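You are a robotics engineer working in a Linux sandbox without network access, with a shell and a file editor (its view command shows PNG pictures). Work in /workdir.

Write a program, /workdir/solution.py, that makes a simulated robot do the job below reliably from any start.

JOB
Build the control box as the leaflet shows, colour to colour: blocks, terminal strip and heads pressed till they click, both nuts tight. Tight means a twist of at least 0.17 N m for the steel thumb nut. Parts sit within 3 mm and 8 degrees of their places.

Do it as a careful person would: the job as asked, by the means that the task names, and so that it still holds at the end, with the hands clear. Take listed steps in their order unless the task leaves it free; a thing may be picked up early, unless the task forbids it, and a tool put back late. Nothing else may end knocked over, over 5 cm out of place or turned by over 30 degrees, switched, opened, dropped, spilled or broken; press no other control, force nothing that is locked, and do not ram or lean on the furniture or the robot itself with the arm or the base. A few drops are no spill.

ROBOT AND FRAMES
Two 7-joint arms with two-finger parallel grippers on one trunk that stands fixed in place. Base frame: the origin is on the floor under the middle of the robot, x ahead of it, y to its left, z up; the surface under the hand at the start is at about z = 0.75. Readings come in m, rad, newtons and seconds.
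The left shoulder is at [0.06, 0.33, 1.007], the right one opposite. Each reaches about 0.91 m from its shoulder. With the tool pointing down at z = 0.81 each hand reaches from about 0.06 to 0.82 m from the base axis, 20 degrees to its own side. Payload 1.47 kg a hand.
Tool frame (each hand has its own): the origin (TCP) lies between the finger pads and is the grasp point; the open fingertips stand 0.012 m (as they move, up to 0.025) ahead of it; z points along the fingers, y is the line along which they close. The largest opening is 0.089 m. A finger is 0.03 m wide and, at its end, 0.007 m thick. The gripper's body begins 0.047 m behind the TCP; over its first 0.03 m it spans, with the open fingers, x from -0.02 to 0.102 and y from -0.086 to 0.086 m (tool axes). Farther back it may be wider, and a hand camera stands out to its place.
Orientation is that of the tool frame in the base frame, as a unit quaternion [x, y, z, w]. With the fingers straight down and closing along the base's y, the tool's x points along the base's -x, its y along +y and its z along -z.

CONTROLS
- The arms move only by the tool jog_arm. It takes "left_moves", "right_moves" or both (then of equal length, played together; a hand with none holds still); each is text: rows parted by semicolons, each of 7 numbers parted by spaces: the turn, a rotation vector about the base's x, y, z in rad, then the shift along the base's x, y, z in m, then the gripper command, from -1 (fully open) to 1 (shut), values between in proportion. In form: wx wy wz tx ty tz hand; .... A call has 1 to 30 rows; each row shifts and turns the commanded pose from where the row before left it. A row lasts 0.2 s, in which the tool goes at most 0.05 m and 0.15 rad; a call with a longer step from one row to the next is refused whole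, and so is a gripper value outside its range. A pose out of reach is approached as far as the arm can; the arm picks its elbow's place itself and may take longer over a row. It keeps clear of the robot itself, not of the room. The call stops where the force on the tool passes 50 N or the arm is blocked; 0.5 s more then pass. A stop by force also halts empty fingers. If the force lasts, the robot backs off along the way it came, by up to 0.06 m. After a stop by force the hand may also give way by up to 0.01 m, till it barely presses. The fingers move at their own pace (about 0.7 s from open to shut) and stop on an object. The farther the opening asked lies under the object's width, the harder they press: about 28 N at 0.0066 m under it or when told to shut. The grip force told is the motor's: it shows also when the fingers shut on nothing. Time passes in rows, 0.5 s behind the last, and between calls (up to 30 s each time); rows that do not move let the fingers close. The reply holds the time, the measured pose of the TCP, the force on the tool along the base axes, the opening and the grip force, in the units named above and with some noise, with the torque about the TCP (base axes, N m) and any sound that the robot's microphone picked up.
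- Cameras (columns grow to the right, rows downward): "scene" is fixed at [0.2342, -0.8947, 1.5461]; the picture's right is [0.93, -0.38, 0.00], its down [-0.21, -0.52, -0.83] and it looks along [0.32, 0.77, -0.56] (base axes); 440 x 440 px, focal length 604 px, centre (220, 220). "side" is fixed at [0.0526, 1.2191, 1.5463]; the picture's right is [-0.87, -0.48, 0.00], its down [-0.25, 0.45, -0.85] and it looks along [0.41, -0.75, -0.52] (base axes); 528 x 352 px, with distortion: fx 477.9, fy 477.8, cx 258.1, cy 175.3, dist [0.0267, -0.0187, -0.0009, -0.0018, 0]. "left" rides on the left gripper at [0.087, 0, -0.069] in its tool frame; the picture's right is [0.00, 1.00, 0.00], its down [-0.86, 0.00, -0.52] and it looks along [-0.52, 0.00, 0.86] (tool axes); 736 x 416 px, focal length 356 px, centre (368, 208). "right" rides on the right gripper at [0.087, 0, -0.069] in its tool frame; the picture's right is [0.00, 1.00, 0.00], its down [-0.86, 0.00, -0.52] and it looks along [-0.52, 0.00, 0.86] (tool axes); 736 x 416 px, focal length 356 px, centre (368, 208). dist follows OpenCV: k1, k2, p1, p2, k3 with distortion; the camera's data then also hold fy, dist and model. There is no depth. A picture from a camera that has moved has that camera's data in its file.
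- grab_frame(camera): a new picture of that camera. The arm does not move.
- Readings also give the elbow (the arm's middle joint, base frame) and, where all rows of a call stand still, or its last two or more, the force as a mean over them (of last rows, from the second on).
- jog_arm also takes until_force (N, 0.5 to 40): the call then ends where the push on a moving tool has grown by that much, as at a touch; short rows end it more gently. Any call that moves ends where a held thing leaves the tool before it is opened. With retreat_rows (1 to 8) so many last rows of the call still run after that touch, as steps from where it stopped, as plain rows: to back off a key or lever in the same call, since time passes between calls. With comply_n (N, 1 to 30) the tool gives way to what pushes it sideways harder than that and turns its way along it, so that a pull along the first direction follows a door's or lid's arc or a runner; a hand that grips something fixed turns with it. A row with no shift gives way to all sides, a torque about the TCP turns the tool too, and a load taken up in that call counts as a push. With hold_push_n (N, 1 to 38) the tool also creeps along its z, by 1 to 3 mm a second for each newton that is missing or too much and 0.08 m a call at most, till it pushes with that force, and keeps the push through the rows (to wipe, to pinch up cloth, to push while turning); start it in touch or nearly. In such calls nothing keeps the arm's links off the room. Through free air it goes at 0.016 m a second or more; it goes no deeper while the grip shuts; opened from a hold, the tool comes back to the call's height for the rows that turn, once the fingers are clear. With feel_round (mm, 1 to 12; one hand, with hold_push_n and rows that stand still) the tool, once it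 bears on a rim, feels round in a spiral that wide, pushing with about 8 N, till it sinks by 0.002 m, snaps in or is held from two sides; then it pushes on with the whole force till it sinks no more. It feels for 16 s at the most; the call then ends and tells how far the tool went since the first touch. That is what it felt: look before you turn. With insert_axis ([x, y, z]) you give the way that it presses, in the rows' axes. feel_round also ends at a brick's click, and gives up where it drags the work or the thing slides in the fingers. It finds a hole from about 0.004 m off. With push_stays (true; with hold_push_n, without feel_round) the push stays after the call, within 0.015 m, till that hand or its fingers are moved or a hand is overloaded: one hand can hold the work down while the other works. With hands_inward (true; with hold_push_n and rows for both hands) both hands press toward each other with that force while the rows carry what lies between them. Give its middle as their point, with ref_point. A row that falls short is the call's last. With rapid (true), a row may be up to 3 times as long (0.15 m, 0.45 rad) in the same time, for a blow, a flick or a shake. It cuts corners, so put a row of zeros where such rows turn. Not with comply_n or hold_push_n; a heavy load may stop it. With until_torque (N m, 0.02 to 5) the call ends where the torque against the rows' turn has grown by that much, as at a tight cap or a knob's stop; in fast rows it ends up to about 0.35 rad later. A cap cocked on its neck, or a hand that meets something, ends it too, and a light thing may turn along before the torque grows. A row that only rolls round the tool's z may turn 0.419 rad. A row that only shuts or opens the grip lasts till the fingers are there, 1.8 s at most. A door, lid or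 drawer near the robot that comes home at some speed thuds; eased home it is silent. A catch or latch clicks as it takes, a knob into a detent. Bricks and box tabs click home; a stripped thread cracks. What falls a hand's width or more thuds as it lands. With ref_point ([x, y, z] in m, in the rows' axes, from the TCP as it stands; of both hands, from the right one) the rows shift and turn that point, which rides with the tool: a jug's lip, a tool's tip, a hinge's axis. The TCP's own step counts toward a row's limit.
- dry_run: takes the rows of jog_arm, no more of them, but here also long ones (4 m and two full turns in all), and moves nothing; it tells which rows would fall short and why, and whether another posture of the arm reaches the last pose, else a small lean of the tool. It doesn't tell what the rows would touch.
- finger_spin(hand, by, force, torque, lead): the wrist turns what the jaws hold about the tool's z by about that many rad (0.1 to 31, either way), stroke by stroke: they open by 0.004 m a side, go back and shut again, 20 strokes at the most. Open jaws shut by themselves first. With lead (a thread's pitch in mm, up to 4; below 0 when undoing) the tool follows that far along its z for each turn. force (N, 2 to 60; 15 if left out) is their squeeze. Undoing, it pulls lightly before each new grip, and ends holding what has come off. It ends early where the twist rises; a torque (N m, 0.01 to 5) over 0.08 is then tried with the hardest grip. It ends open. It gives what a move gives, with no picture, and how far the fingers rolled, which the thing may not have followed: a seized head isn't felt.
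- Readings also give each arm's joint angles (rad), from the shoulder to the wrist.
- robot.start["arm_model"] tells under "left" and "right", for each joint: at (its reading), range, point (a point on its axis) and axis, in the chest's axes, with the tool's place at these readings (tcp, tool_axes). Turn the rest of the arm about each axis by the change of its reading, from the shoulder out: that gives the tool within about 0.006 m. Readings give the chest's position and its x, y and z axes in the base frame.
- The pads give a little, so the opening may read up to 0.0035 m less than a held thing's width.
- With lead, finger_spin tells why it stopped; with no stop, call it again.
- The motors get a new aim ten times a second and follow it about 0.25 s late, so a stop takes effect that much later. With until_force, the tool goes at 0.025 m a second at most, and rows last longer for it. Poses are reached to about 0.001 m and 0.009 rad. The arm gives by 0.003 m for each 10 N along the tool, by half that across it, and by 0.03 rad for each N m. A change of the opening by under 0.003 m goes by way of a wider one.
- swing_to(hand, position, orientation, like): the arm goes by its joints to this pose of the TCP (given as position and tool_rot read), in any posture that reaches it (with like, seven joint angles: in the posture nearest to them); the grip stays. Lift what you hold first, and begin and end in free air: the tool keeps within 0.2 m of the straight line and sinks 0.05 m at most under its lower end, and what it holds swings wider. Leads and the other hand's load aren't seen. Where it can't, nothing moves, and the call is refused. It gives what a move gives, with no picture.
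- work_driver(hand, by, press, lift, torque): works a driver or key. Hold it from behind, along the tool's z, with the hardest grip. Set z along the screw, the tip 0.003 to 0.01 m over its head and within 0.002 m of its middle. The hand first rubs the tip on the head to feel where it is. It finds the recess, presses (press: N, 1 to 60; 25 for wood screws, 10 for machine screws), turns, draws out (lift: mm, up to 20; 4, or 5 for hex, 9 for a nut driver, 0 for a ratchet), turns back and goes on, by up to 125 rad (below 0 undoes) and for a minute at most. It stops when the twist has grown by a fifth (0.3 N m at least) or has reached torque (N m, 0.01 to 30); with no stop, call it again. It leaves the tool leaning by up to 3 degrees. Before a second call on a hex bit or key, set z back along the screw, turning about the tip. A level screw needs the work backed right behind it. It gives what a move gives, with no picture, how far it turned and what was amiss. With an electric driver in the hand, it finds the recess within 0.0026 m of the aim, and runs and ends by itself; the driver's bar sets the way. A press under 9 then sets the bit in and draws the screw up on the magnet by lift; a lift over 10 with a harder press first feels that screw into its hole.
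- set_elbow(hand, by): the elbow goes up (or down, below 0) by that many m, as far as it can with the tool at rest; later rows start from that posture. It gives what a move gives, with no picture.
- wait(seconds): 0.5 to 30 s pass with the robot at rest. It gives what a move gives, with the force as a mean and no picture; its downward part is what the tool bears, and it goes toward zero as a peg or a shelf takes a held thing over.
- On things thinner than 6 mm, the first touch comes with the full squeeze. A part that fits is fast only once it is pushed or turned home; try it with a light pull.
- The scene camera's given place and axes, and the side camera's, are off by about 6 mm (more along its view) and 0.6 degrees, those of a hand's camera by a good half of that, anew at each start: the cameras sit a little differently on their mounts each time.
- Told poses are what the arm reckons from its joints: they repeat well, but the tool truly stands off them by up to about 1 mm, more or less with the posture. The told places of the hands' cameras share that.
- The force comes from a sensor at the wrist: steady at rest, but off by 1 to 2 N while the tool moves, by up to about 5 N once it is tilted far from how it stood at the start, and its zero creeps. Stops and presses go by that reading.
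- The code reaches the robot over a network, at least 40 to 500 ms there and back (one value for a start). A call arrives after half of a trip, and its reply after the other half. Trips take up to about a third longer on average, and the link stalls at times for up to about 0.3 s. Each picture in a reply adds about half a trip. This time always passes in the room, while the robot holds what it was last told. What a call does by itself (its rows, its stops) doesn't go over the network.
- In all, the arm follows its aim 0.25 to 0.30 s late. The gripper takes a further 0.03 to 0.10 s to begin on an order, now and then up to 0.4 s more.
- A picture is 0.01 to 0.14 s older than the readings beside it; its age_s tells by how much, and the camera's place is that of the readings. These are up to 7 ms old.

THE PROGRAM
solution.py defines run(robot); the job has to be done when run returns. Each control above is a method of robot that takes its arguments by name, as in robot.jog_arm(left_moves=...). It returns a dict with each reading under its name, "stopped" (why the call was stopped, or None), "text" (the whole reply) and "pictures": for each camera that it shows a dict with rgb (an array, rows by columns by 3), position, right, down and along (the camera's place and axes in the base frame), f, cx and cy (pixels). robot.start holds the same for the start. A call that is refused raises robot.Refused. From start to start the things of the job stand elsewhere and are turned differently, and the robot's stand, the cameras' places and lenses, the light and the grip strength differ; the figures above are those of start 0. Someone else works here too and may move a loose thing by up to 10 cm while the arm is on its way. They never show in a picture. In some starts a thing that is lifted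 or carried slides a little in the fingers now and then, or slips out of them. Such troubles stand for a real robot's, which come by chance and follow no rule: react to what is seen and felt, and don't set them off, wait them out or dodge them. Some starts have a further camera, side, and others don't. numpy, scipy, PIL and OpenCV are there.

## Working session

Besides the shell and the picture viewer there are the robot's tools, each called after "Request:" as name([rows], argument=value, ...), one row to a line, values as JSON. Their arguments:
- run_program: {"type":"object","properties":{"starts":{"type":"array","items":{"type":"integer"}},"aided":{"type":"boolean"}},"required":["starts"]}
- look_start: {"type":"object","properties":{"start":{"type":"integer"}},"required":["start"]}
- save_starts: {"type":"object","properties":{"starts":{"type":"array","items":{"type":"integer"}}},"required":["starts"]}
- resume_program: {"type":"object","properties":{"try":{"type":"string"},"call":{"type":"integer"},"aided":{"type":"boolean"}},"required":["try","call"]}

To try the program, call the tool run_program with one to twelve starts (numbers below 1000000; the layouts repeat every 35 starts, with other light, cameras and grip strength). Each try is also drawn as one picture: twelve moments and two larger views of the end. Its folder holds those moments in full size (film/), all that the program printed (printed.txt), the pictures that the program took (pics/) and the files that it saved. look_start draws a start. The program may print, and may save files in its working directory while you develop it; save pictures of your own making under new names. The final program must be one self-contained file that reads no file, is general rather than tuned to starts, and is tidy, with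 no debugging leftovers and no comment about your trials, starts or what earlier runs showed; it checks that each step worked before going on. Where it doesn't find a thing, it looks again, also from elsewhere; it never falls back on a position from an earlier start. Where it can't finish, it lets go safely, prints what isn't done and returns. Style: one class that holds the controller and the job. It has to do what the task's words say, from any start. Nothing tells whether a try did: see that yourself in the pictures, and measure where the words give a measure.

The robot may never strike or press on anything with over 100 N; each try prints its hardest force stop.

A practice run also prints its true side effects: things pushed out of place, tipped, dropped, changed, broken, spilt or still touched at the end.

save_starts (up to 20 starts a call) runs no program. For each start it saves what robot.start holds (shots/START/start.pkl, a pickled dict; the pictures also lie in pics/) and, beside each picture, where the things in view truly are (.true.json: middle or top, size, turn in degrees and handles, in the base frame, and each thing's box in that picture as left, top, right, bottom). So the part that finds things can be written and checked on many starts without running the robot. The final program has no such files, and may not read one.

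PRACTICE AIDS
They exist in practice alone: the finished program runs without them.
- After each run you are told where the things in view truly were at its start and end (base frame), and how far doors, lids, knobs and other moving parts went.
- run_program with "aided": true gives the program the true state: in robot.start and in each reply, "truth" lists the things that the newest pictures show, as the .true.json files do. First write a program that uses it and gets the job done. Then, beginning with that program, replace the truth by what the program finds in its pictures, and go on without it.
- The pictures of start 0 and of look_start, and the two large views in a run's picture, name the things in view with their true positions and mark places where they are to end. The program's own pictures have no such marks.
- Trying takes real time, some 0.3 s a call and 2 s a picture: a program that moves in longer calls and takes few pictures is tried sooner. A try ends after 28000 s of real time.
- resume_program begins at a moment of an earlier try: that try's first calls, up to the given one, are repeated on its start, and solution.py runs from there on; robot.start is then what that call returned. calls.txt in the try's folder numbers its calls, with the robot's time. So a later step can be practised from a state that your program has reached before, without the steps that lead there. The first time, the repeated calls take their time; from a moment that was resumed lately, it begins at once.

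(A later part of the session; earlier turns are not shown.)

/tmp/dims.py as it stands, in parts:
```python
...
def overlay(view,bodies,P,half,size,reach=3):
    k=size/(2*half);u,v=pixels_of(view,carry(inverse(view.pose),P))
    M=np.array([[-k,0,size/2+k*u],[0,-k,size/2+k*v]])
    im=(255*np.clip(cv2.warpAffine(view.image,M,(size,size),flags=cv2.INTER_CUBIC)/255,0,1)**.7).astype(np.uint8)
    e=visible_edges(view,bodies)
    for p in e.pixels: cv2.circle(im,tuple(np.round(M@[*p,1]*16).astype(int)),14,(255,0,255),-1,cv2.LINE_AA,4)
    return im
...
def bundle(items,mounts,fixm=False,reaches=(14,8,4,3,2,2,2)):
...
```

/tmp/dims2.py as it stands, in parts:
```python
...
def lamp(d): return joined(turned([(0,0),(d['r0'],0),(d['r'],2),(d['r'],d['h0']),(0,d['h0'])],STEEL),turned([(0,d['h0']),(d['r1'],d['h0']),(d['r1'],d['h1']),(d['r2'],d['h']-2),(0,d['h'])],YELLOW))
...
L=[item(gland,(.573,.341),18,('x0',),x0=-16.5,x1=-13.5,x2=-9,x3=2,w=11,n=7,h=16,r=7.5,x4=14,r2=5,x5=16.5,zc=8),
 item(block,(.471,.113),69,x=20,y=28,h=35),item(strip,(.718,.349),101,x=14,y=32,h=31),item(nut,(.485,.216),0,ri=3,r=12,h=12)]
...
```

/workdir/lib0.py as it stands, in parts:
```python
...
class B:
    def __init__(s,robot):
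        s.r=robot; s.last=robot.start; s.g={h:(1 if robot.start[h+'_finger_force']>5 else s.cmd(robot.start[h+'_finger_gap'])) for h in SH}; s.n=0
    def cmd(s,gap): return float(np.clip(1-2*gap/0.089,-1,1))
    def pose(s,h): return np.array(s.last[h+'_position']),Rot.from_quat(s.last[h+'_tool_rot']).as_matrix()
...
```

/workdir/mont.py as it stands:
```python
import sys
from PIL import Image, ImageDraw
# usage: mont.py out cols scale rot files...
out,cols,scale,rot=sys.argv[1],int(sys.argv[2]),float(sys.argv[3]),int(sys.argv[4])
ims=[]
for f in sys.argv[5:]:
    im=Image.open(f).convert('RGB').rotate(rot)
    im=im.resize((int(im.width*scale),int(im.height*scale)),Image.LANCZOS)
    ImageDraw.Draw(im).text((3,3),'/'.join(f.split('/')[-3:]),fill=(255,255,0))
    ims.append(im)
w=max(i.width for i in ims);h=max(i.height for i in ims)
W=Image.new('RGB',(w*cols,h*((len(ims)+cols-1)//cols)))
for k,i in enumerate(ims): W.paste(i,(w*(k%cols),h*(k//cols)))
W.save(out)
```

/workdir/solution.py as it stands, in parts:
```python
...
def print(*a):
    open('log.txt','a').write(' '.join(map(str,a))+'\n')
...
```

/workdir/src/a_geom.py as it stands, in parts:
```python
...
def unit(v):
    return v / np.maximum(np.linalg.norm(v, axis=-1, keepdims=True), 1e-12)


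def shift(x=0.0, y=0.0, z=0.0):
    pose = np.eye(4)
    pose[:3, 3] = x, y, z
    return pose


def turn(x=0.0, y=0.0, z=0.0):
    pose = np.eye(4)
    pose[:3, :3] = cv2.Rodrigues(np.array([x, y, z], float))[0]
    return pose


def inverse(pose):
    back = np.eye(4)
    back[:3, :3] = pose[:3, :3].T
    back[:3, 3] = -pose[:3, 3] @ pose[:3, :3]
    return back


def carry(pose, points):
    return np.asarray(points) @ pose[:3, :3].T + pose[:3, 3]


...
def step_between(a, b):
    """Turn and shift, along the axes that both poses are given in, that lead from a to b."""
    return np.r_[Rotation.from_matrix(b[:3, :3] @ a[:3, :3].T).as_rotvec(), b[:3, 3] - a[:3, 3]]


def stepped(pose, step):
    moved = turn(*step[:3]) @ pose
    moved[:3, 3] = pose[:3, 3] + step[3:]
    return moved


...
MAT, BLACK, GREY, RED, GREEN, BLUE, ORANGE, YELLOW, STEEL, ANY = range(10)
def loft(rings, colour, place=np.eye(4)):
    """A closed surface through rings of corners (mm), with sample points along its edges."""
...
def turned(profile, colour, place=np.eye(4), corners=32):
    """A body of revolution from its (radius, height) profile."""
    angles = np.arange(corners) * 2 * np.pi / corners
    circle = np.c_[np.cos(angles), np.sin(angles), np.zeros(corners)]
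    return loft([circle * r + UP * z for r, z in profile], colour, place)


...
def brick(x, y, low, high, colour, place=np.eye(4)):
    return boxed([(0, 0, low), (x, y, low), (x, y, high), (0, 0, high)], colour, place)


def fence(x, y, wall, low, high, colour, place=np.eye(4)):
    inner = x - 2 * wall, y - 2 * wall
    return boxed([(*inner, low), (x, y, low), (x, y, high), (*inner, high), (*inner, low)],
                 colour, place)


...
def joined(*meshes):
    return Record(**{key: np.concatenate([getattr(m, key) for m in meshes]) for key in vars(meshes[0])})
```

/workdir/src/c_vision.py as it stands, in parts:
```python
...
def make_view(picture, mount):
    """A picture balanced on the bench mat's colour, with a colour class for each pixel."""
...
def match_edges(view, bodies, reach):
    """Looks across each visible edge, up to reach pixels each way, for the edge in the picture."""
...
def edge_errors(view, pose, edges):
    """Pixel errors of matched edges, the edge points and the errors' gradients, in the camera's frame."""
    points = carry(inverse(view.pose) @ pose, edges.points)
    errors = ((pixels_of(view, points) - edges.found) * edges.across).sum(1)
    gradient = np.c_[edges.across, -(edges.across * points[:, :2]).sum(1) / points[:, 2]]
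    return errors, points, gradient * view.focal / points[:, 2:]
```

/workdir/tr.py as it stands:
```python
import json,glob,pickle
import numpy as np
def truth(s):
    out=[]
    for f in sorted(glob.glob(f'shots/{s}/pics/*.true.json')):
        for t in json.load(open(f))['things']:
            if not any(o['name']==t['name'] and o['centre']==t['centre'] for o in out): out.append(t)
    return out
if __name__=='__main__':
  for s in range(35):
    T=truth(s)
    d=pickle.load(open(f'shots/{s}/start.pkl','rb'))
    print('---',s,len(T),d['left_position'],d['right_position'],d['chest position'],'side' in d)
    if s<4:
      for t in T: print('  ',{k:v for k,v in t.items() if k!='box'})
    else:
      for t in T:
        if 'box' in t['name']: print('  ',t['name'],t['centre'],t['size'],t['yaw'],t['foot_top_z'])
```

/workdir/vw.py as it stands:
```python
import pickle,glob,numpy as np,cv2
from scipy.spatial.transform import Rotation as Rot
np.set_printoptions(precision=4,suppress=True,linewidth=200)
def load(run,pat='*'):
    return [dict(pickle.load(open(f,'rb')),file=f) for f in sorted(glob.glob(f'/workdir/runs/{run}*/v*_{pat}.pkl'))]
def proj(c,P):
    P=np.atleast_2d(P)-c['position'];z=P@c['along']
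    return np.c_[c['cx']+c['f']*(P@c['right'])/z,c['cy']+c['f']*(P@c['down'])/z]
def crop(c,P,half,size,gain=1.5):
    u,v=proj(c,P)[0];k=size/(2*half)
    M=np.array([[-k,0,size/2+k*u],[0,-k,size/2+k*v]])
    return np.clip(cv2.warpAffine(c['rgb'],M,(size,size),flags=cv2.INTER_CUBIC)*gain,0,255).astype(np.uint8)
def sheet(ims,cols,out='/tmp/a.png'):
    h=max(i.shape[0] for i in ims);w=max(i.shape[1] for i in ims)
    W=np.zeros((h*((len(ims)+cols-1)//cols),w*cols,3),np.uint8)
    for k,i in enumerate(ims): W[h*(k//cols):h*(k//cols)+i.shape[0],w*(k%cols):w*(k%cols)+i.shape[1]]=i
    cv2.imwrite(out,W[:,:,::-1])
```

```bash
cd /workdir; grep '^right' runs/005_start5/log.txt | sed 's/right hand would fall short//; s/(1 is at the shoulder)//' | cut -c1-230; grep -h "rot err" runs/005*/log.txt | awk '{gsub(/[][,]/,"");printf "%s/%s ",$2,$4}'
```

```text
right 0 0 0.12 : row 2, 3 (row 2: the arm would meet the robot's body; short by 0.067 m and 0.0 rad; no clear posture reaches the last pose from here; it does with the tool turned by [0.0, 0.262, 0.0] rad about the base axes)
right 0 0 0.16 : row 2, 3 (row 2: the arm would meet the robot's body; short by 0.045 m and 0.0 rad; another posture of the arm reaches the last pose)
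right 0 0 0.2 : row 2, 3 (row 2: the arm would meet the robot's body; short by 0.016 m and 0.0 rad; another posture of the arm reaches the last pose)
right 0 0 0.7 every row is in reach
right 0 0 0.71 every row is in reach
right 0 0 0.72 every row is in reach
right 0 0 0.73 : row 2, 3 (row 2: joint 1 at its end ; short by 0.011 m and 0.0 rad; no clear posture reaches the last pose from here; it does with the tool turned by [0.0, -0.262, 0.0] rad about the base axes)
right 0 0 0.74 : row 2, 3 (row 2: joint 1 at its end ; short by 0.023 m and 0.0 rad; no clear posture reaches the last pose from here; it does with the tool turned by [0.0, -0.262, 0.0] rad about the base axes)
right 0 0.3 0.76 every row is in reach
right 0 0.3 0.77 every row is in reach
right 0 0.3 0.78 every row is in reach
right 0 0.3 0.79 every row is in reach
right 0 0.3 0.8 : row 2, 3 (row 2: joint 1 at its end ; short by 0.008 m and 0.0 rad; no clear posture reaches the last pose from here; it does with the tool turned by [0.349, -0.367, 0.105] rad about the base axes)
right 0 0.6 0.82 every row is in reach
right 0 0.6 0.83 every row is in reach
right 0 0.6 0.84 every row is in reach
right 0 0.6 0.85 : row 3 (row 3: joint 1 at its end ; short by 0.02 m and 0.0 rad; no clear posture reaches the last pose from here)
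right 0 0.95 0.4 every row is in reach
right 0 0.95 0.5 every row is in reach
right 0 0.95 0.84 every row is in reach
right 0 0.95 0.85 every row is in reach
right 0 0.95 0.86 every row is in reach
right 0 0.95 0.87 every row is in reach
right 0 0.95 0.88 : row 3 (row 3: joint 1 at its end ; short by 0.026 m and 0.0 rad; no clear posture reaches the last pose from here)
right 2.8 -0.3 0.77 every row is in reach
right 2.8 -0.3 0.78 every row is in reach
right 2.8 -0.3 0.79 every row is in reach
right 0 -0.5 0.3 every row is in reach
right 0 -0.5 0.5 every row is in reach
right 0 -0.5 0.55 every row is in reach
right 0 -0.5 0.6 : row 2, 3 (row 2: joint 1 at its end ; short by 0.007 m and 0.017 rad; no clear posture reaches the last pose from here; it does with the tool turned by [0.157, -0.192, -0.087] rad about the base axes)
right 1.57 1.0 0.3 every row is in reach
right 1.57 1.0 0.45 every row is in reach
right 1.57 1.0 0.55 every row is in reach
right 2.8 1.0 0.25 every row is in reach
right 2.8 1.0 0.3 every row is in reach
right 2.8 1.0 0.4 every row is in reach
0.204/0.564 0.492/0.337 0.36/0.302 0.51/0.15 0.527/0.171 0.632/0.08 0.885/-0.14 0.815/-0.178 0.538/-0.461 -0.168/0.864 -0.475/1.143 -0.403/1.206 -0.782/1.391 -0.443/1.4 -0.571/1.393 -0.592/1.52 -0.482/1.527 -1.752/2.122 0.297/0.23 0.194/0.469 0.126/0.34 0.166/0.482 -0.129/0.585 -0.255/0.838 -0.628/1.271 -0.698/1.192 -0.449/0.387 -1.316/1.993 -1.585/2.229 -1.368/2.215 -1.405/2.379 -1.548/2.32 -1.663/2.492 -1.861/2.606 -1.754/2.625 -2.208/2.367 0.065/0.419 0.305/0.288 0.192/0.232 0.22/0.239 0.23/0.243 0.302/0.206 0.501/0.077 0.433/0.026 0.244/-0.213 0.211/0.808 -0.021/1.059 0.044/1.087 -0.3/1.232 0.122/1.216 -0.091/1.267 -0.108/1.422 0.002/1.412 -1.719/2.112 0.18/0.339 0.321/0.321 0.216/0.248 0.178/0.367 0.101/0.407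 0.136/0.426 0.257/0.391 0.187/0.328 -0.002/0.007 -1.609/2.197 -1.887/2.433 -1.698/2.429 -1.78/2.608 -1.888/2.562 -1.93/2.632 -2.04/2.641 -1.868/2.571 -2.155/2.327 
```

```bash
cd /workdir; cat > /tmp/a.py <<'E'
import sys; sys.path.insert(0,'/workdir')
from vw import *
V=load('005')
A=[]
for v in V:
    c=v['cam'];h=v['hand'];r=v['read'];M=np.array([c['right'],c['down'],c['along']])
    R=Rot.from_quat(r[h+'_tool_rot']).as_matrix()
    A.append(np.r_[M@(r[h+'_position']-c['position']),R.T@c['along'],R.T@c['right']])
A=np.array(A).reshape(8,8,9)
print(A.mean(1));print(A.std(1));print(A[0]);print(A[1])
E
python3 /tmp/a.py; python3 mont.py /tmp/a.png 2 1.5 0 runs/005_start*/pics/0[1-9]*_scene.png
```

```text
[[-0.      0.0384  0.1041 -0.517   0.      0.856  -0.0007  1.     -0.0004]
 [ 0.0002  0.0383  0.1046 -0.517  -0.0007  0.856  -0.0006  1.      0.0004]
 [-0.0001  0.0384  0.1041 -0.5173  0.001   0.8558  0.0008  1.     -0.0007]
 [-0.0001  0.0383  0.1045 -0.5174  0.0008  0.8557  0.0013  1.     -0.0002]
 [-0.0001  0.0384  0.104  -0.5174  0.0005  0.8557  0.0017  1.      0.0005]
 [-0.0004  0.0381  0.1045 -0.5169  0.0015  0.8561  0.0027  1.     -0.0002]
 [ 0.0001  0.0385  0.1041 -0.5172  0.0005  0.8559  0.0007  1.     -0.0001]
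 [-0.0002  0.0381  0.1046 -0.517   0.      0.856   0.0002  1.      0.0001]]
[[0.0004 0.0003 0.0003 0.0009 0.0008 0.0006 0.0006 0.     0.001 ]
 [0.0006 0.0004 0.0002 0.0008 0.0008 0.0005 0.0007 0.     0.0008]
 [0.0004 0.0002 0.0001 0.0008 0.0012 0.0005 0.0004 0.     0.0012]
 [0.0003 0.0003 0.0003 0.0015 0.0009 0.0009 0.0009 0.0001 0.0011]
 [0.0004 0.0004 0.0003 0.0008 0.0008 0.0005 0.0007 0.     0.0006]
 [0.0005 0.0004 0.0002 0.0013 0.0005 0.0008 0.0006 0.0001 0.0004]
 [0.0003 0.0004 0.0003 0.001  0.0007 0.0006 0.001  0.0001 0.0005]
 [0.0004 0.0003 0.0003 0.0009 0.0004 0.0006 0.0007 0.     0.0006]]
[[-0.0001  0.039   0.1044 -0.5168  0.0004  0.8561 -0.0006  1.0001 -0.0008]
 [-0.0006  0.0386  0.1045 -0.5164  0.0002  0.8564 -0.0015  1.     -0.0012]
 [-0.0004  0.0385  0.104  -0.5184 -0.0003  0.8551 -0.001   1.     -0.0002]
 [-0.0003  0.038   0.1042 -0.518   0.0015  0.8554 -0.0009  1.     -0.0023]
 [ 0.0001  0.0381  0.104  -0.5177  0.0006  0.8555 -0.0005  1.     -0.001 ]
 [ 0.      0.0381  0.1037 -0.5164 -0.0013  0.8563 -0.0011  1.      0.0008]
 [ 0.0004  0.0381  0.1039 -0.5171 -0.0003  0.856   0.0006  1.      0.0007]
 [ 0.0005  0.0385  0.1042 -0.5154 -0.0005  0.8569 -0.0005  1.0001  0.0004]]
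[[ 0.0005  0.0376  0.1043 -0.5176 -0.0024  0.8556 -0.0022  1.0001  0.0014]
 [ 0.001   0.0381  0.1044 -0.5179  0.0001  0.8554 -0.0012  1.     -0.0009]
 [ 0.0006  0.0382  0.1045 -0.5182 -0.0001  0.8554  0.      1.0001  0.0001]
 [ 0.0007  0.0387  0.1045 -0.5169 -0.0009  0.856  -0.0004  1.      0.0007]
 [ 0.0002  0.0385  0.1049 -0.5169 -0.0009  0.856  -0.0007  1.0001  0.0007]
 [-0.0004  0.0385  0.1049 -0.5161 -0.0008  0.8565  0.      1.      0.001 ]
 [-0.0003  0.0388  0.1048 -0.5169  0.0005  0.8561 -0.0003  1.     -0.0006]
 [-0.0007  0.038   0.1045 -0.5156 -0.0008  0.8568 -0.      0.9999  0.0011]]
```

```bash
cd /workdir; cat > /tmp/fing.py <<'E'
exec(open('/tmp/dims.py').read().split("V=load")[0])
V=load('005')
A=np.arcsin(0.5172)
CAMERA=np.eye(4);CAMERA[:3,:3]=np.c_[[0,1,0],[-np.cos(A),0,-np.sin(A)],[-np.sin(A),0,np.cos(A)]];CAMERA[:3,3]=-CAMERA[:3,:3]@[0,.03835,.1043]
print(CAMERA)
def base(d):
    return joined(fence(240,58,d['wall'],0,d['h'],BLACK),brick(235,53,0,d['floor'],BLACK),
      *[fence(d['fx']+dx,d['fy']+dy,d['fw'],d['floor'],d['fh'],c,shift(x*52)) for x,c,dx,dy in((-1,RED,0,0),(0,GREEN,0,0),(1,BLUE,0,0),(.5,ORANGE,-6,4))],
      *[turned([(0,3),(3,3),(3,d['sh']-1),(2.2,d['sh']),(0,d['sh'])],STEEL,shift(s*d['sx']),16) for s in(-1,1)],brick(5,16,3,21.5,ANY,shift(118.5)))
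if __name__=='__main__':
 for mode in (0,1):
  out=[]
  for k in range(8):
    W=V[8*k:8*k+8];t=[t for t in W[0]['truth'] if t['name']=='control box base'][0];h=W[0]['hand'];vs=[]
    for v in W:
        view=make_view(v['cam'],np.eye(4))
        if mode: view.told[:3,3]=np.array(v['read'][h+'_position'])-view.told[:3,:3]@[0,.03835,.1043]
        vs.append((view,h))
    d=dict(wall=3.01,h=20.01,floor=4.01,fx=26.51,fy=34.51,fw=2.51,fh=12.02,sh=60,sx=97);mounts={h:np.eye(4)}
    B=dict(fn=base,d=d,free=['sh','sx','fh','floor','fw','fx','fy'],pose=shift(*t['centre'][:2],.75)@turn(z=np.radians(t['yaw'])),views=vs,vp=1e7)
    bundle([B],mounts);print('   ',step_between(np.eye(4),mounts[h])*1000,B['vo'].std(0)*1000);out.append(mounts[h])
  pickle.dump(out,open(f'/tmp/m{mode}.pkl','wb'))
E
python3 /tmp/fing.py | grep -v "^med"
```

```text
[[ 0.     -0.8559 -0.5172  0.0868]
 [ 1.      0.      0.      0.    ]
 [ 0.     -0.5172  0.8559 -0.0694]
 [ 0.      0.      0.      1.    ]]
base [ 0.5172 -0.0298  0.75  ] -89.25 {'wall': 3.01, 'h': 20.01, 'floor': 4.8, 'fx': 26.68, 'fy': 34.63, 'fw': 2.55, 'fh': 12.73, 'sh': 59.38, 'sx': 97.22}
    [ 1.3406 -2.2447 -7.5992  1.0643 -4.2378  2.2932] [0.294  0.3969 0.1537]
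base [ 0.5192 -0.0292  0.75  ] -88.98 {'wall': 3.01, 'h': 20.01, 'floor': 4.62, 'fx': 26.41, 'fy': 34.33, 'fw': 2.48, 'fh': 12.54, 'sh': 59.44, 'sx': 97.09}
    [-0.8833  4.206  -4.9046  1.2495 -1.6661 -3.6601] [0.4072 0.3832 0.1478]
base [0.3941 0.1354 0.75  ] 178.02 {'wall': 3.01, 'h': 20.01, 'floor': 4.6, 'fx': 26.44, 'fy': 34.41, 'fw': 2.53, 'fh': 12.47, 'sh': 59.34, 'sx': 97.01}
    [ 4.6167  7.2892 -3.9791 -0.5691 -4.125   2.9222] [0.4039 0.3195 0.1367]
base [0.3942 0.1355 0.75  ] 177.71 {'wall': 3.01, 'h': 20.01, 'floor': 4.57, 'fx': 26.48, 'fy': 34.33, 'fw': 2.49, 'fh': 12.46, 'sh': 59.2, 'sx': 97.11}
    [ 1.5407  9.7406  0.7105 -0.7595 -1.4132 -3.1208] [0.3946 0.2505 0.1515]
base [0.5215 0.1025 0.75  ] -82.09 {'wall': 3.01, 'h': 20.01, 'floor': 4.61, 'fx': 26.5, 'fy': 34.44, 'fw': 2.53, 'fh': 12.57, 'sh': 59.08, 'sx': 97.16}
    [-4.3034 -6.9269  2.479   2.3252 -2.531  -0.7147] [0.3655 0.4068 0.1006]
base [0.5219 0.1019 0.75  ] -82.05 {'wall': 3.01, 'h': 20.01, 'floor': 4.28, 'fx': 26.35, 'fy': 34.26, 'fw': 2.41, 'fh': 12.41, 'sh': 59.2, 'sx': 97.12}
    [-4.5222 -0.8886  0.5066  1.2097 -4.0079  2.2522] [0.4321 0.3898 0.1085]
base [0.4676 0.1016 0.75  ] 92.31 {'wall': 3.01, 'h': 20.01, 'floor': 4.5, 'fx': 26.48, 'fy': 34.28, 'fw': 2.46, 'fh': 12.72, 'sh': 59.34, 'sx': 97.11}
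    [-2.9558 -1.0299 -3.5744  0.4384 -3.8045  4.1951] [0.3989 0.4316 0.162 ]
base [0.4674 0.1015 0.75  ] 92.42 {'wall': 3.01, 'h': 20.01, 'floor': 4.36, 'fx': 26.46, 'fy': 34.48, 'fw': 2.38, 'fh': 12.62, 'sh': 59.38, 'sx': 97.12}
    [-5.2808 -0.2563 -1.3453 -4.7132 -2.7752  2.8732] [0.5078 0.424  0.1628]
base [ 0.5178 -0.0298  0.75  ] -89.25 {'wall': 3.01, 'h': 20.01, 'floor': 4.81, 'fx': 26.67, 'fy': 34.63, 'fw': 2.54, 'fh': 12.74, 'sh': 59.37, 'sx': 97.23}
    [ 1.0407 -2.8165 -7.7567  1.1672 -4.4343  2.4868] [0.3686 0.39   0.1487]
base [ 0.5188 -0.0298  0.75  ] -89.16 {'wall': 3.01, 'h': 20.01, 'floor': 4.58, 'fx': 26.41, 'fy': 34.33, 'fw': 2.47, 'fh': 12.53, 'sh': 59.43, 'sx': 97.07}
    [-1.568   3.2526 -1.7537  1.2403 -1.6374 -3.9184] [0.4516 0.3399 0.1738]
base [0.3945 0.1352 0.75  ] 177.99 {'wall': 3.01, 'h': 20.01, 'floor': 4.6, 'fx': 26.44, 'fy': 34.41, 'fw': 2.53, 'fh': 12.46, 'sh': 59.33, 'sx': 97.03}
    [ 4.3841  7.073  -3.4975 -0.4248 -4.2859  3.1562] [0.4258 0.3038 0.1153]
base [0.3939 0.1352 0.75  ] 177.68 {'wall': 3.01, 'h': 20.01, 'floor': 4.57, 'fx': 26.49, 'fy': 34.33, 'fw': 2.49, 'fh': 12.44, 'sh': 59.21, 'sx': 97.11}
    [ 1.5942  9.7677  1.3967 -0.7382 -1.2682 -3.3114] [0.3754 0.264  0.1412]
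base [0.5213 0.102  0.75  ] -82.15 {'wall': 3.01, 'h': 20.01, 'floor': 4.62, 'fx': 26.48, 'fy': 34.45, 'fw': 2.52, 'fh': 12.56, 'sh': 59.16, 'sx': 97.11}
    [-4.0087 -7.4591  3.3901  2.637  -2.5185 -0.4524] [0.3352 0.3748 0.1309]
base [0.5213 0.1022 0.75  ] -82.14 {'wall': 3.01, 'h': 20.01, 'floor': 4.31, 'fx': 26.35, 'fy': 34.28, 'fw': 2.43, 'fh': 12.4, 'sh': 59.25, 'sx': 97.08}
    [-3.7964 -1.3552  1.8875  1.4817 -3.565   2.0809] [0.3592 0.3813 0.1282]
base [0.4673 0.1011 0.75  ] 92.24 {'wall': 3.01, 'h': 20.01, 'floor': 4.52, 'fx': 26.49, 'fy': 34.29, 'fw': 2.46, 'fh': 12.72, 'sh': 59.41, 'sx': 97.08}
    [-2.4803 -1.2799 -2.4614  0.5025 -3.7858  4.3139] [0.4626 0.4512 0.114 ]
base [0.467  0.1019 0.75  ] 92.4 {'wall': 3.01, 'h': 20.01, 'floor': 4.32, 'fx': 26.46, 'fy': 34.48, 'fw': 2.37, 'fh': 12.62, 'sh': 59.34, 'sx': 97.11}
    [-5.0735 -0.0758 -0.9502 -4.6546 -2.5028  2.6072] [0.4809 0.3928 0.0961]
```

```bash
cd /workdir; cat > /tmp/fing2.py <<'E'
exec(open('/tmp/fing.py').read().split("if __name__")[0])
def fingers(d,gap):
    gap=gap*1000
    tip=d['z0']+np.sqrt(55**2-(gap/2-d['y0'])**2)-55
    out=[]
    for side in (0,np.pi):
        at=turn(z=side)@shift(0,gap/2*d['gs'],tip)
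        a,b,c=d['pw'],d['pz'],d['pc']
        o=[(a,-38),(a,b-c),(a-.3*c,b-.3*c),(a-c,b),(c-a,b),(.3*c-a,b-.3*c),(-a,b-c),(-a,-38)]
        pad=loft([[(x*k,y,-20+(z+20)*k) for x,z in o] for k,y in((0,d['y1']),(1,d['y1']),(1,d['py']),(0,d['py']))],BLACK,at)
        out+=[pad,brick(2*d['w'],d['y2']-d['y1'],-40,0,BLACK,at@shift(y=(d['y1']+d['y2'])/2)),brick(2*d['rw'],d['y3']-5,-45,d['rz'],BLACK,at@shift(y=(5+d['y3'])/2)),
            brick(34,30,-62,-36,ANY,at@shift(y=14))]
    return joined(*out)
mounts=pickle.load(open('/tmp/m0.pkl','rb'));m0=[m.copy() for m in mounts]
views=[make_view(v['cam'],np.eye(4)) for v in V];gaps=[v['read'][v['hand']+'_finger_gap'] for v in V]
d=dict(z0=25,y0=9,gs=1,pw=14.5,pz=-1.5,pc=2.2,py=0,y1=2,y2=6,w=15,rw=6,y3=13,rz=-10)
free=list(d);sc=np.array([.01 if k=='gs' else 1 for k in free])
for reach in (8,5,3,2,2,2):
    n=48+len(free);Js=[];rs=[];ws=[]
    for i,(view,gap) in enumerate(zip(views,gaps)):
        m=fingers(d,gap);view.pose=CAMERA@mounts[i//8];e=match_edges(view,[(m,np.eye(4))],reach)
        r,X,g=edge_errors(view,np.eye(4),e);key={p.tobytes():j for j,p in enumerate(m.points)};idx=[key[p.tobytes()] for p in e.points]
        J=np.zeros((len(r),n));J[:,i//8*6:i//8*6+6]=-np.c_[np.cross(X,g),g];gw=g@view.pose[:3,:3].T
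        for k,nm in enumerate(free):
            m2=fingers({**d,nm:d[nm]+1e-6},gap)
            if len(m2.points)==len(m.points): J[:,48+k]=(gw*(m2.points-m.points)[idx]/1e-6).sum(1)
        Js.append(J);rs.append(r);ws.append(e.weight)
    J,r,w=map(np.concatenate,(Js,rs,ws));x=np.zeros(n)
    prior=np.r_[np.tile([1/.0015**2]*3+[1/.0005**2]*3,8)*3,1/sc**2];x0=np.r_[np.concatenate([step_between(a,b) for a,b in zip(m0,mounts)]),np.zeros(len(free))]
    for s in (reach,reach/2,reach/4,reach/5):
        W=w/(1+((r+J@x)/s)**2);x=-np.linalg.solve(J.T@(J*W[:,None])+np.diag(prior),J.T@(W*r)+prior*x0)
    for k in range(8): mounts[k]=mounts[k]@stepped(np.eye(4),x[6*k:6*k+6])
    for k,nm in enumerate(free): d[nm]+=x[48+k]
print(np.median(abs(r+J@x)[w>.2]),{k:round(float(v),3) for k,v in d.items()})
for a,b in zip(m0,mounts): print(step_between(a,b)*1000, (CAMERA@b@inverse(CAMERA@a)@[0,0,.03,1])[:3]*1000-[0,0,30])
pickle.dump((d,mounts),open('/tmp/m2.pkl','wb'))
sheet([overlay(views[i],[(fingers(d,gaps[i]),np.eye(4))],[0,s*(gaps[i]/2+.008),.008],60,480) for i,s in((0,1),(18,1),(20,-1),(35,-1),(49,1),(54,1))],3)
E
python3 /tmp/fing2.py | tail -9
```

```text
0.27860879372028957 {'z0': 26.574, 'y0': 9.085, 'gs': 1.008, 'pw': 14.912, 'pz': 0.615, 'pc': 3.323, 'py': -0.095, 'y1': 2.159, 'y2': 7.076, 'w': 15.245, 'rw': 7.331, 'y3': 13.971, 'rz': -9.318}
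[ 0.7583  0.3606  0.9626 -0.1355 -0.2655  0.5748] [ 0.0029 -0.1155  0.6977]
[ 0.2353 -0.664   2.2634  0.0697 -0.0293 -0.1745] [ 0.1423 -0.0744 -0.1122]
[0.3848 0.3096 0.9272 0.1476 0.0391 0.0634] [-0.0301  0.1619  0.0678]
[ 0.4561  0.154  -1.3389  0.0504 -0.1525  0.2726] [0.0367 0.1033 0.3535]
[ 0.5281  0.1943  1.0534  0.1308 -0.1871  0.2633] [0.078  0.1295 0.3709]
[-0.1973 -0.1991  1.1015  0.2391  0.3021 -0.4737] [-0.0311  0.1841 -0.5788]
[ 0.2626  0.1603  0.9708  0.0803  0.0606 -0.205 ] [ 0.0792  0.0746 -0.1834]
[-0.1168 -0.3349  0.5033  0.2362  0.2326 -0.3204] [-0.0474  0.1808 -0.4046]
```

View /tmp/a.png

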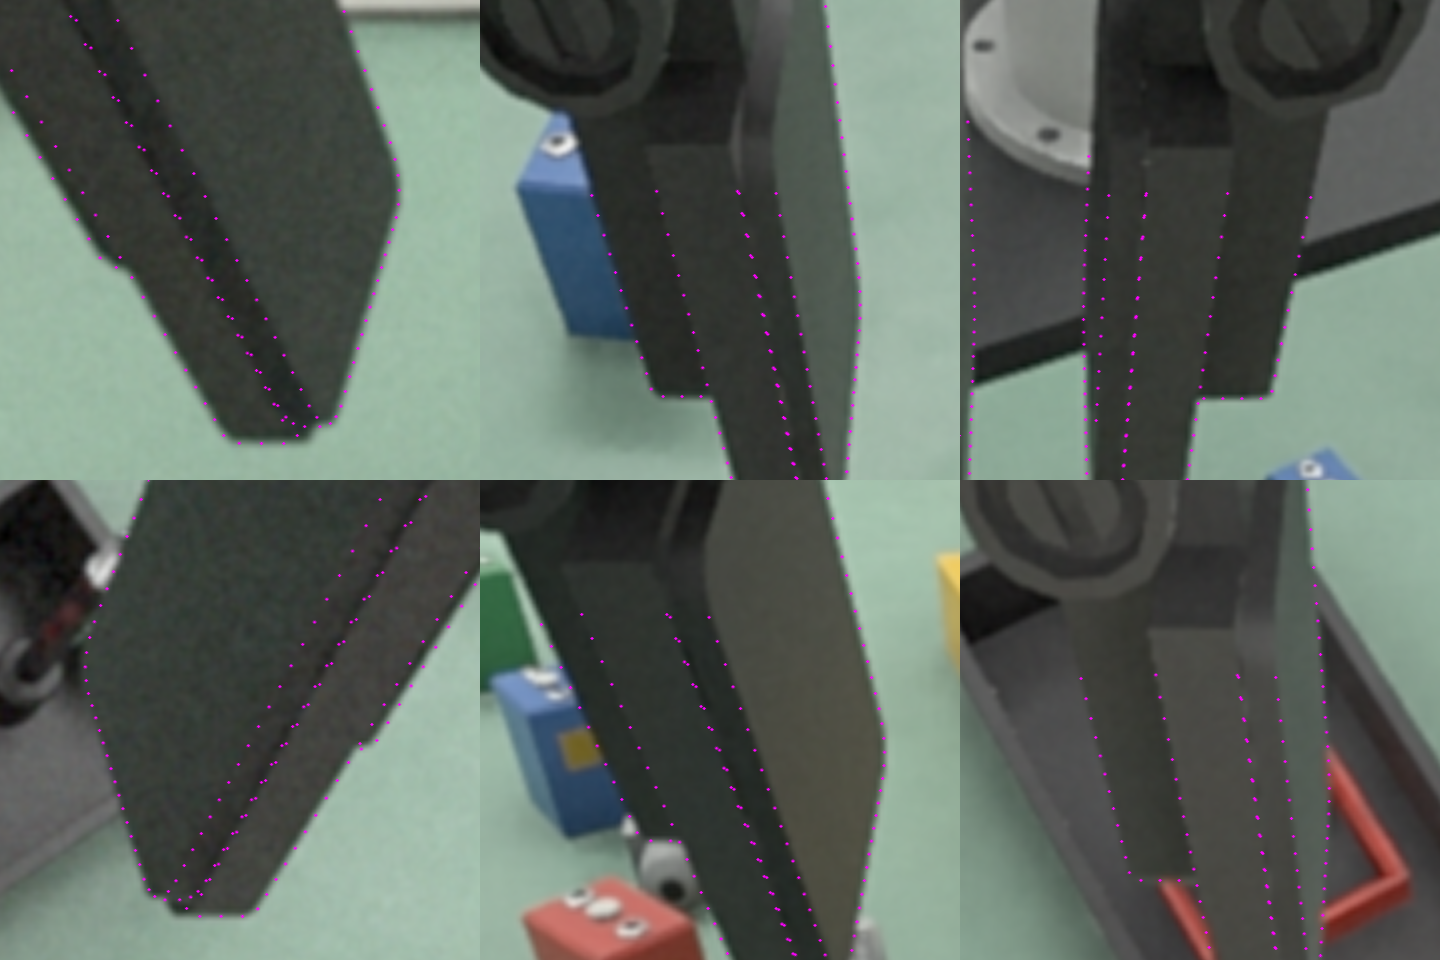

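```bash
cd /workdir; df -h . | tail -1; sed -i 's/^free=list(d);/free=[k for k in d if k not in ("gs","y0")];/' /tmp/fing2.py; cat >> /tmp/fing2.py <<'E'
def calib(vs):
    mount=np.eye(4)
    for reach in (24,12,6,3,2,2):
        Js=[];rs=[];ws=[]
        for view,gap in vs:
            view.pose=CAMERA@mount;e=match_edges(view,[(fingers(d,gap),np.eye(4))],reach);r,X,g=edge_errors(view,np.eye(4),e)
            Js.append(-np.c_[np.cross(X,g),g]);rs.append(r);ws.append(e.weight)
        J,r,w=map(np.concatenate,(Js,rs,ws));x=np.zeros(6);prior=np.array([1/.006**2]*3+[1/.004**2]*3)*reach
        for s in (reach,reach/2,reach/4,reach/5):
            W=w/(1+((r+J@x)/s)**2);x=-np.linalg.solve(J.T@(J*W[:,None])+np.diag(prior),J.T@(W*r)+prior*step_between(np.eye(4),mount))
        mount=mount@stepped(np.eye(4),x)
    return mount
for k in range(8):
    b=calib([(views[8*k+i],gaps[8*k+i]) for i in (0,3,4,5)]);a=m0[k]
    print(step_between(a,b)*1000, (CAMERA@b@inverse(CAMERA@a)@[0,0,.03,1])[:3]*1000-[0,0,30])
V4=load('004')
pickle.dump({h:calib([(make_view(v['cam'],np.eye(4)),v['read'][h+'_finger_gap']) for v in V4 if v['hand']==h]) for h in HANDS},open('/tmp/mounts3.pkl','wb'))
E
python3 /tmp/fing2.py | tail -17 | sed -n '1p;10,20p'; cat > /tmp/d3.py <<'E'
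exec(open('/tmp/dims2.py').read().rsplit("if __name__",1)[0])
mounts=pickle.load(open('/tmp/mounts3.pkl','rb'))
for h in HANDS: print(step_between(np.eye(4),mounts[h]))
L[0]['d'].update(h=15.5,zc=7.75)
bundle(L+R,mounts,True,(6,4,3,2,2,2))
d=dict(L=240,W=58,h=28,ri=8,ro=12,H=48,pitch=52,hr=3.8,sx=97)
C=dict(fn=cover,d=d,free=list(d),pose=shift(.712,.534,.75)@turn(z=np.radians(72)),views=views('cover'))
bundle([C],mounts,True)
it=L[0];sheet([overlay(v,[(it['fn'](it['d']),it['pose'])],carry(it['pose'],[0,0,.008]),62,400) for v,h in it['views']],3)
import json
def ray(f,u,v):
    c=json.load(open(f'runs/003_start0/pics/{f}_left.json'));u=736-u/2.4565;v=416-v/2.4565
    return np.array(c['position']),unit(np.array(c['along'])+np.array(c['right'])*(u-368)/356+np.array(c['down'])*(v-208)/356)
def tri(*rs):
    A=sum(np.eye(3)-np.outer(d,d) for p,d in rs);return np.linalg.solve(A,sum((np.eye(3)-np.outer(d,d))@p for p,d in rs))
print('foot L',tri(ray('003',490,859),ray('006',168,981),ray('010',535,855)),'foot R',tri(ray('003',1368,821),ray('006',1314,923),ray('012',1506,1787-1022)))
print('X top',tri(ray('003',922,200),ray('006',718,124)),'bin',tri(ray('003',355,380),ray('008',395,1394-1022),ray('010',308,102)))
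E
python3 /tmp/d3.py
```

```text
/dev/vda        252G  1.7G   80G   3% /
0.28136220529026784 {'z0': 25.997, 'y0': 9.0, 'gs': 1.0, 'pw': 14.793, 'pz': 0.718, 'pc': 3.161, 'py': -0.043, 'y1': 2.182, 'y2': 7.05, 'w': 15.264, 'rw': 7.461, 'y3': 13.869, 'rz': -9.355}
[ 3.2242  1.2821  2.1823 -0.1967  0.4142  0.6725] [-0.3935 -0.0915  0.6507]
[ 3.2935 -2.9316  4.1404  0.4123  0.7264 -0.0469] [-0.2545 -0.0801 -0.1202]
[ 1.831  -0.3893  1.6811  0.2604  0.6297  0.2691] [-0.5053  0.1658  0.0668]
[ 0.3708 -0.615  -2.2558  0.1131  0.2746  0.6677] [-0.5416  0.0859  0.4639]
[4.7707 1.3001 1.6336 0.0187 0.6851 0.3965] [-0.3177  0.1478  0.4143]
[ 4.0177 -0.7245  1.857   0.3155  1.1981 -0.4013] [-0.4312  0.1735 -0.6057]
[ 4.6773 -0.1169  1.9794  0.156   0.9475 -0.1194] [-0.3083  0.0891 -0.1819]
[ 3.9491 -1.4493  0.8606  0.4085  1.0821 -0.2851] [-0.4075  0.2024 -0.4546]
[ 0.0027 -0.0015 -0.0014  0.0017  0.0018  0.0026]
[ 0.001  -0.003  -0.0015 -0.0028  0.0019  0.0032]
med res 0.29448382531736206 0.7925881649731022
gland [0.5722 0.3415 0.75  ] 17.74 {'x0': -16.49, 'x1': -13.4, 'x2': -8.72, 'x3': 1.34, 'w': 11.0, 'n': 7.09, 'h': 12.2, 'r': 7.73, 'x4': 12.77, 'r2': 3.99, 'x5': 16.11, 'zc': 4.58}
block [0.4701 0.1127 0.75  ] 69.17 {'x': 19.89, 'y': 27.85, 'h': 30.79}
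strip [0.7162 0.3481 0.75  ] 101.06 {'x': 13.86, 'y': 31.3, 'h': 29.25}
nut [0.4853 0.2158 0.75  ] -0.0 {'ri': 3.1, 'r': 12.1, 'h': 11.06}
collar [ 0.6334 -0.2287  0.75  ] -0.0 {'ri': 12.52, 'r': 20.01, 'h': 7.59}
plunger [ 0.429  -0.0224  0.75  ] 0.0 {'r0': 7.21, 'r': 7.03, 'h': 38.06}
green [0.4788 0.0436 0.75  ] 0.0 {'r0': 16.01, 'r': 15.43, 'h': 22.59}
blue [ 0.4308 -0.187   0.75  ] -0.0 {'r': 15.68, 'h0': 17.68, 'h': 31.6}
mush [ 0.4949 -0.0907  0.75  ] -0.0 {'r0': 16.39, 'h0': 19.48, 'r': 20.01, 'h1': 27.59, 'h': 34.01}
lamp [ 0.6219 -0.1362  0.75  ] 0.0 {'r0': 7.25, 'r': 7.0, 'h0': 23.98, 'r1': 6.91, 'h1': 33.31, 'r2': 4.46, 'h': 40.01}
med res 0.2530656639867664 0.7720258835241414
cover [0.7106 0.535  0.75  ] 71.7 {'L': 238.56, 'W': 57.88, 'h': 25.97, 'ri': 7.45, 'ro': 11.87, 'H': 45.6, 'pitch': 51.66, 'hr': 2.88, 'sx': 96.84}
foot L [0.8295 0.3916 0.7565] foot R [ 0.8529 -0.0243  0.7535]
X top [0.9804 0.1923 1.0082] bin [1.0737 0.5307 0.8691]
```

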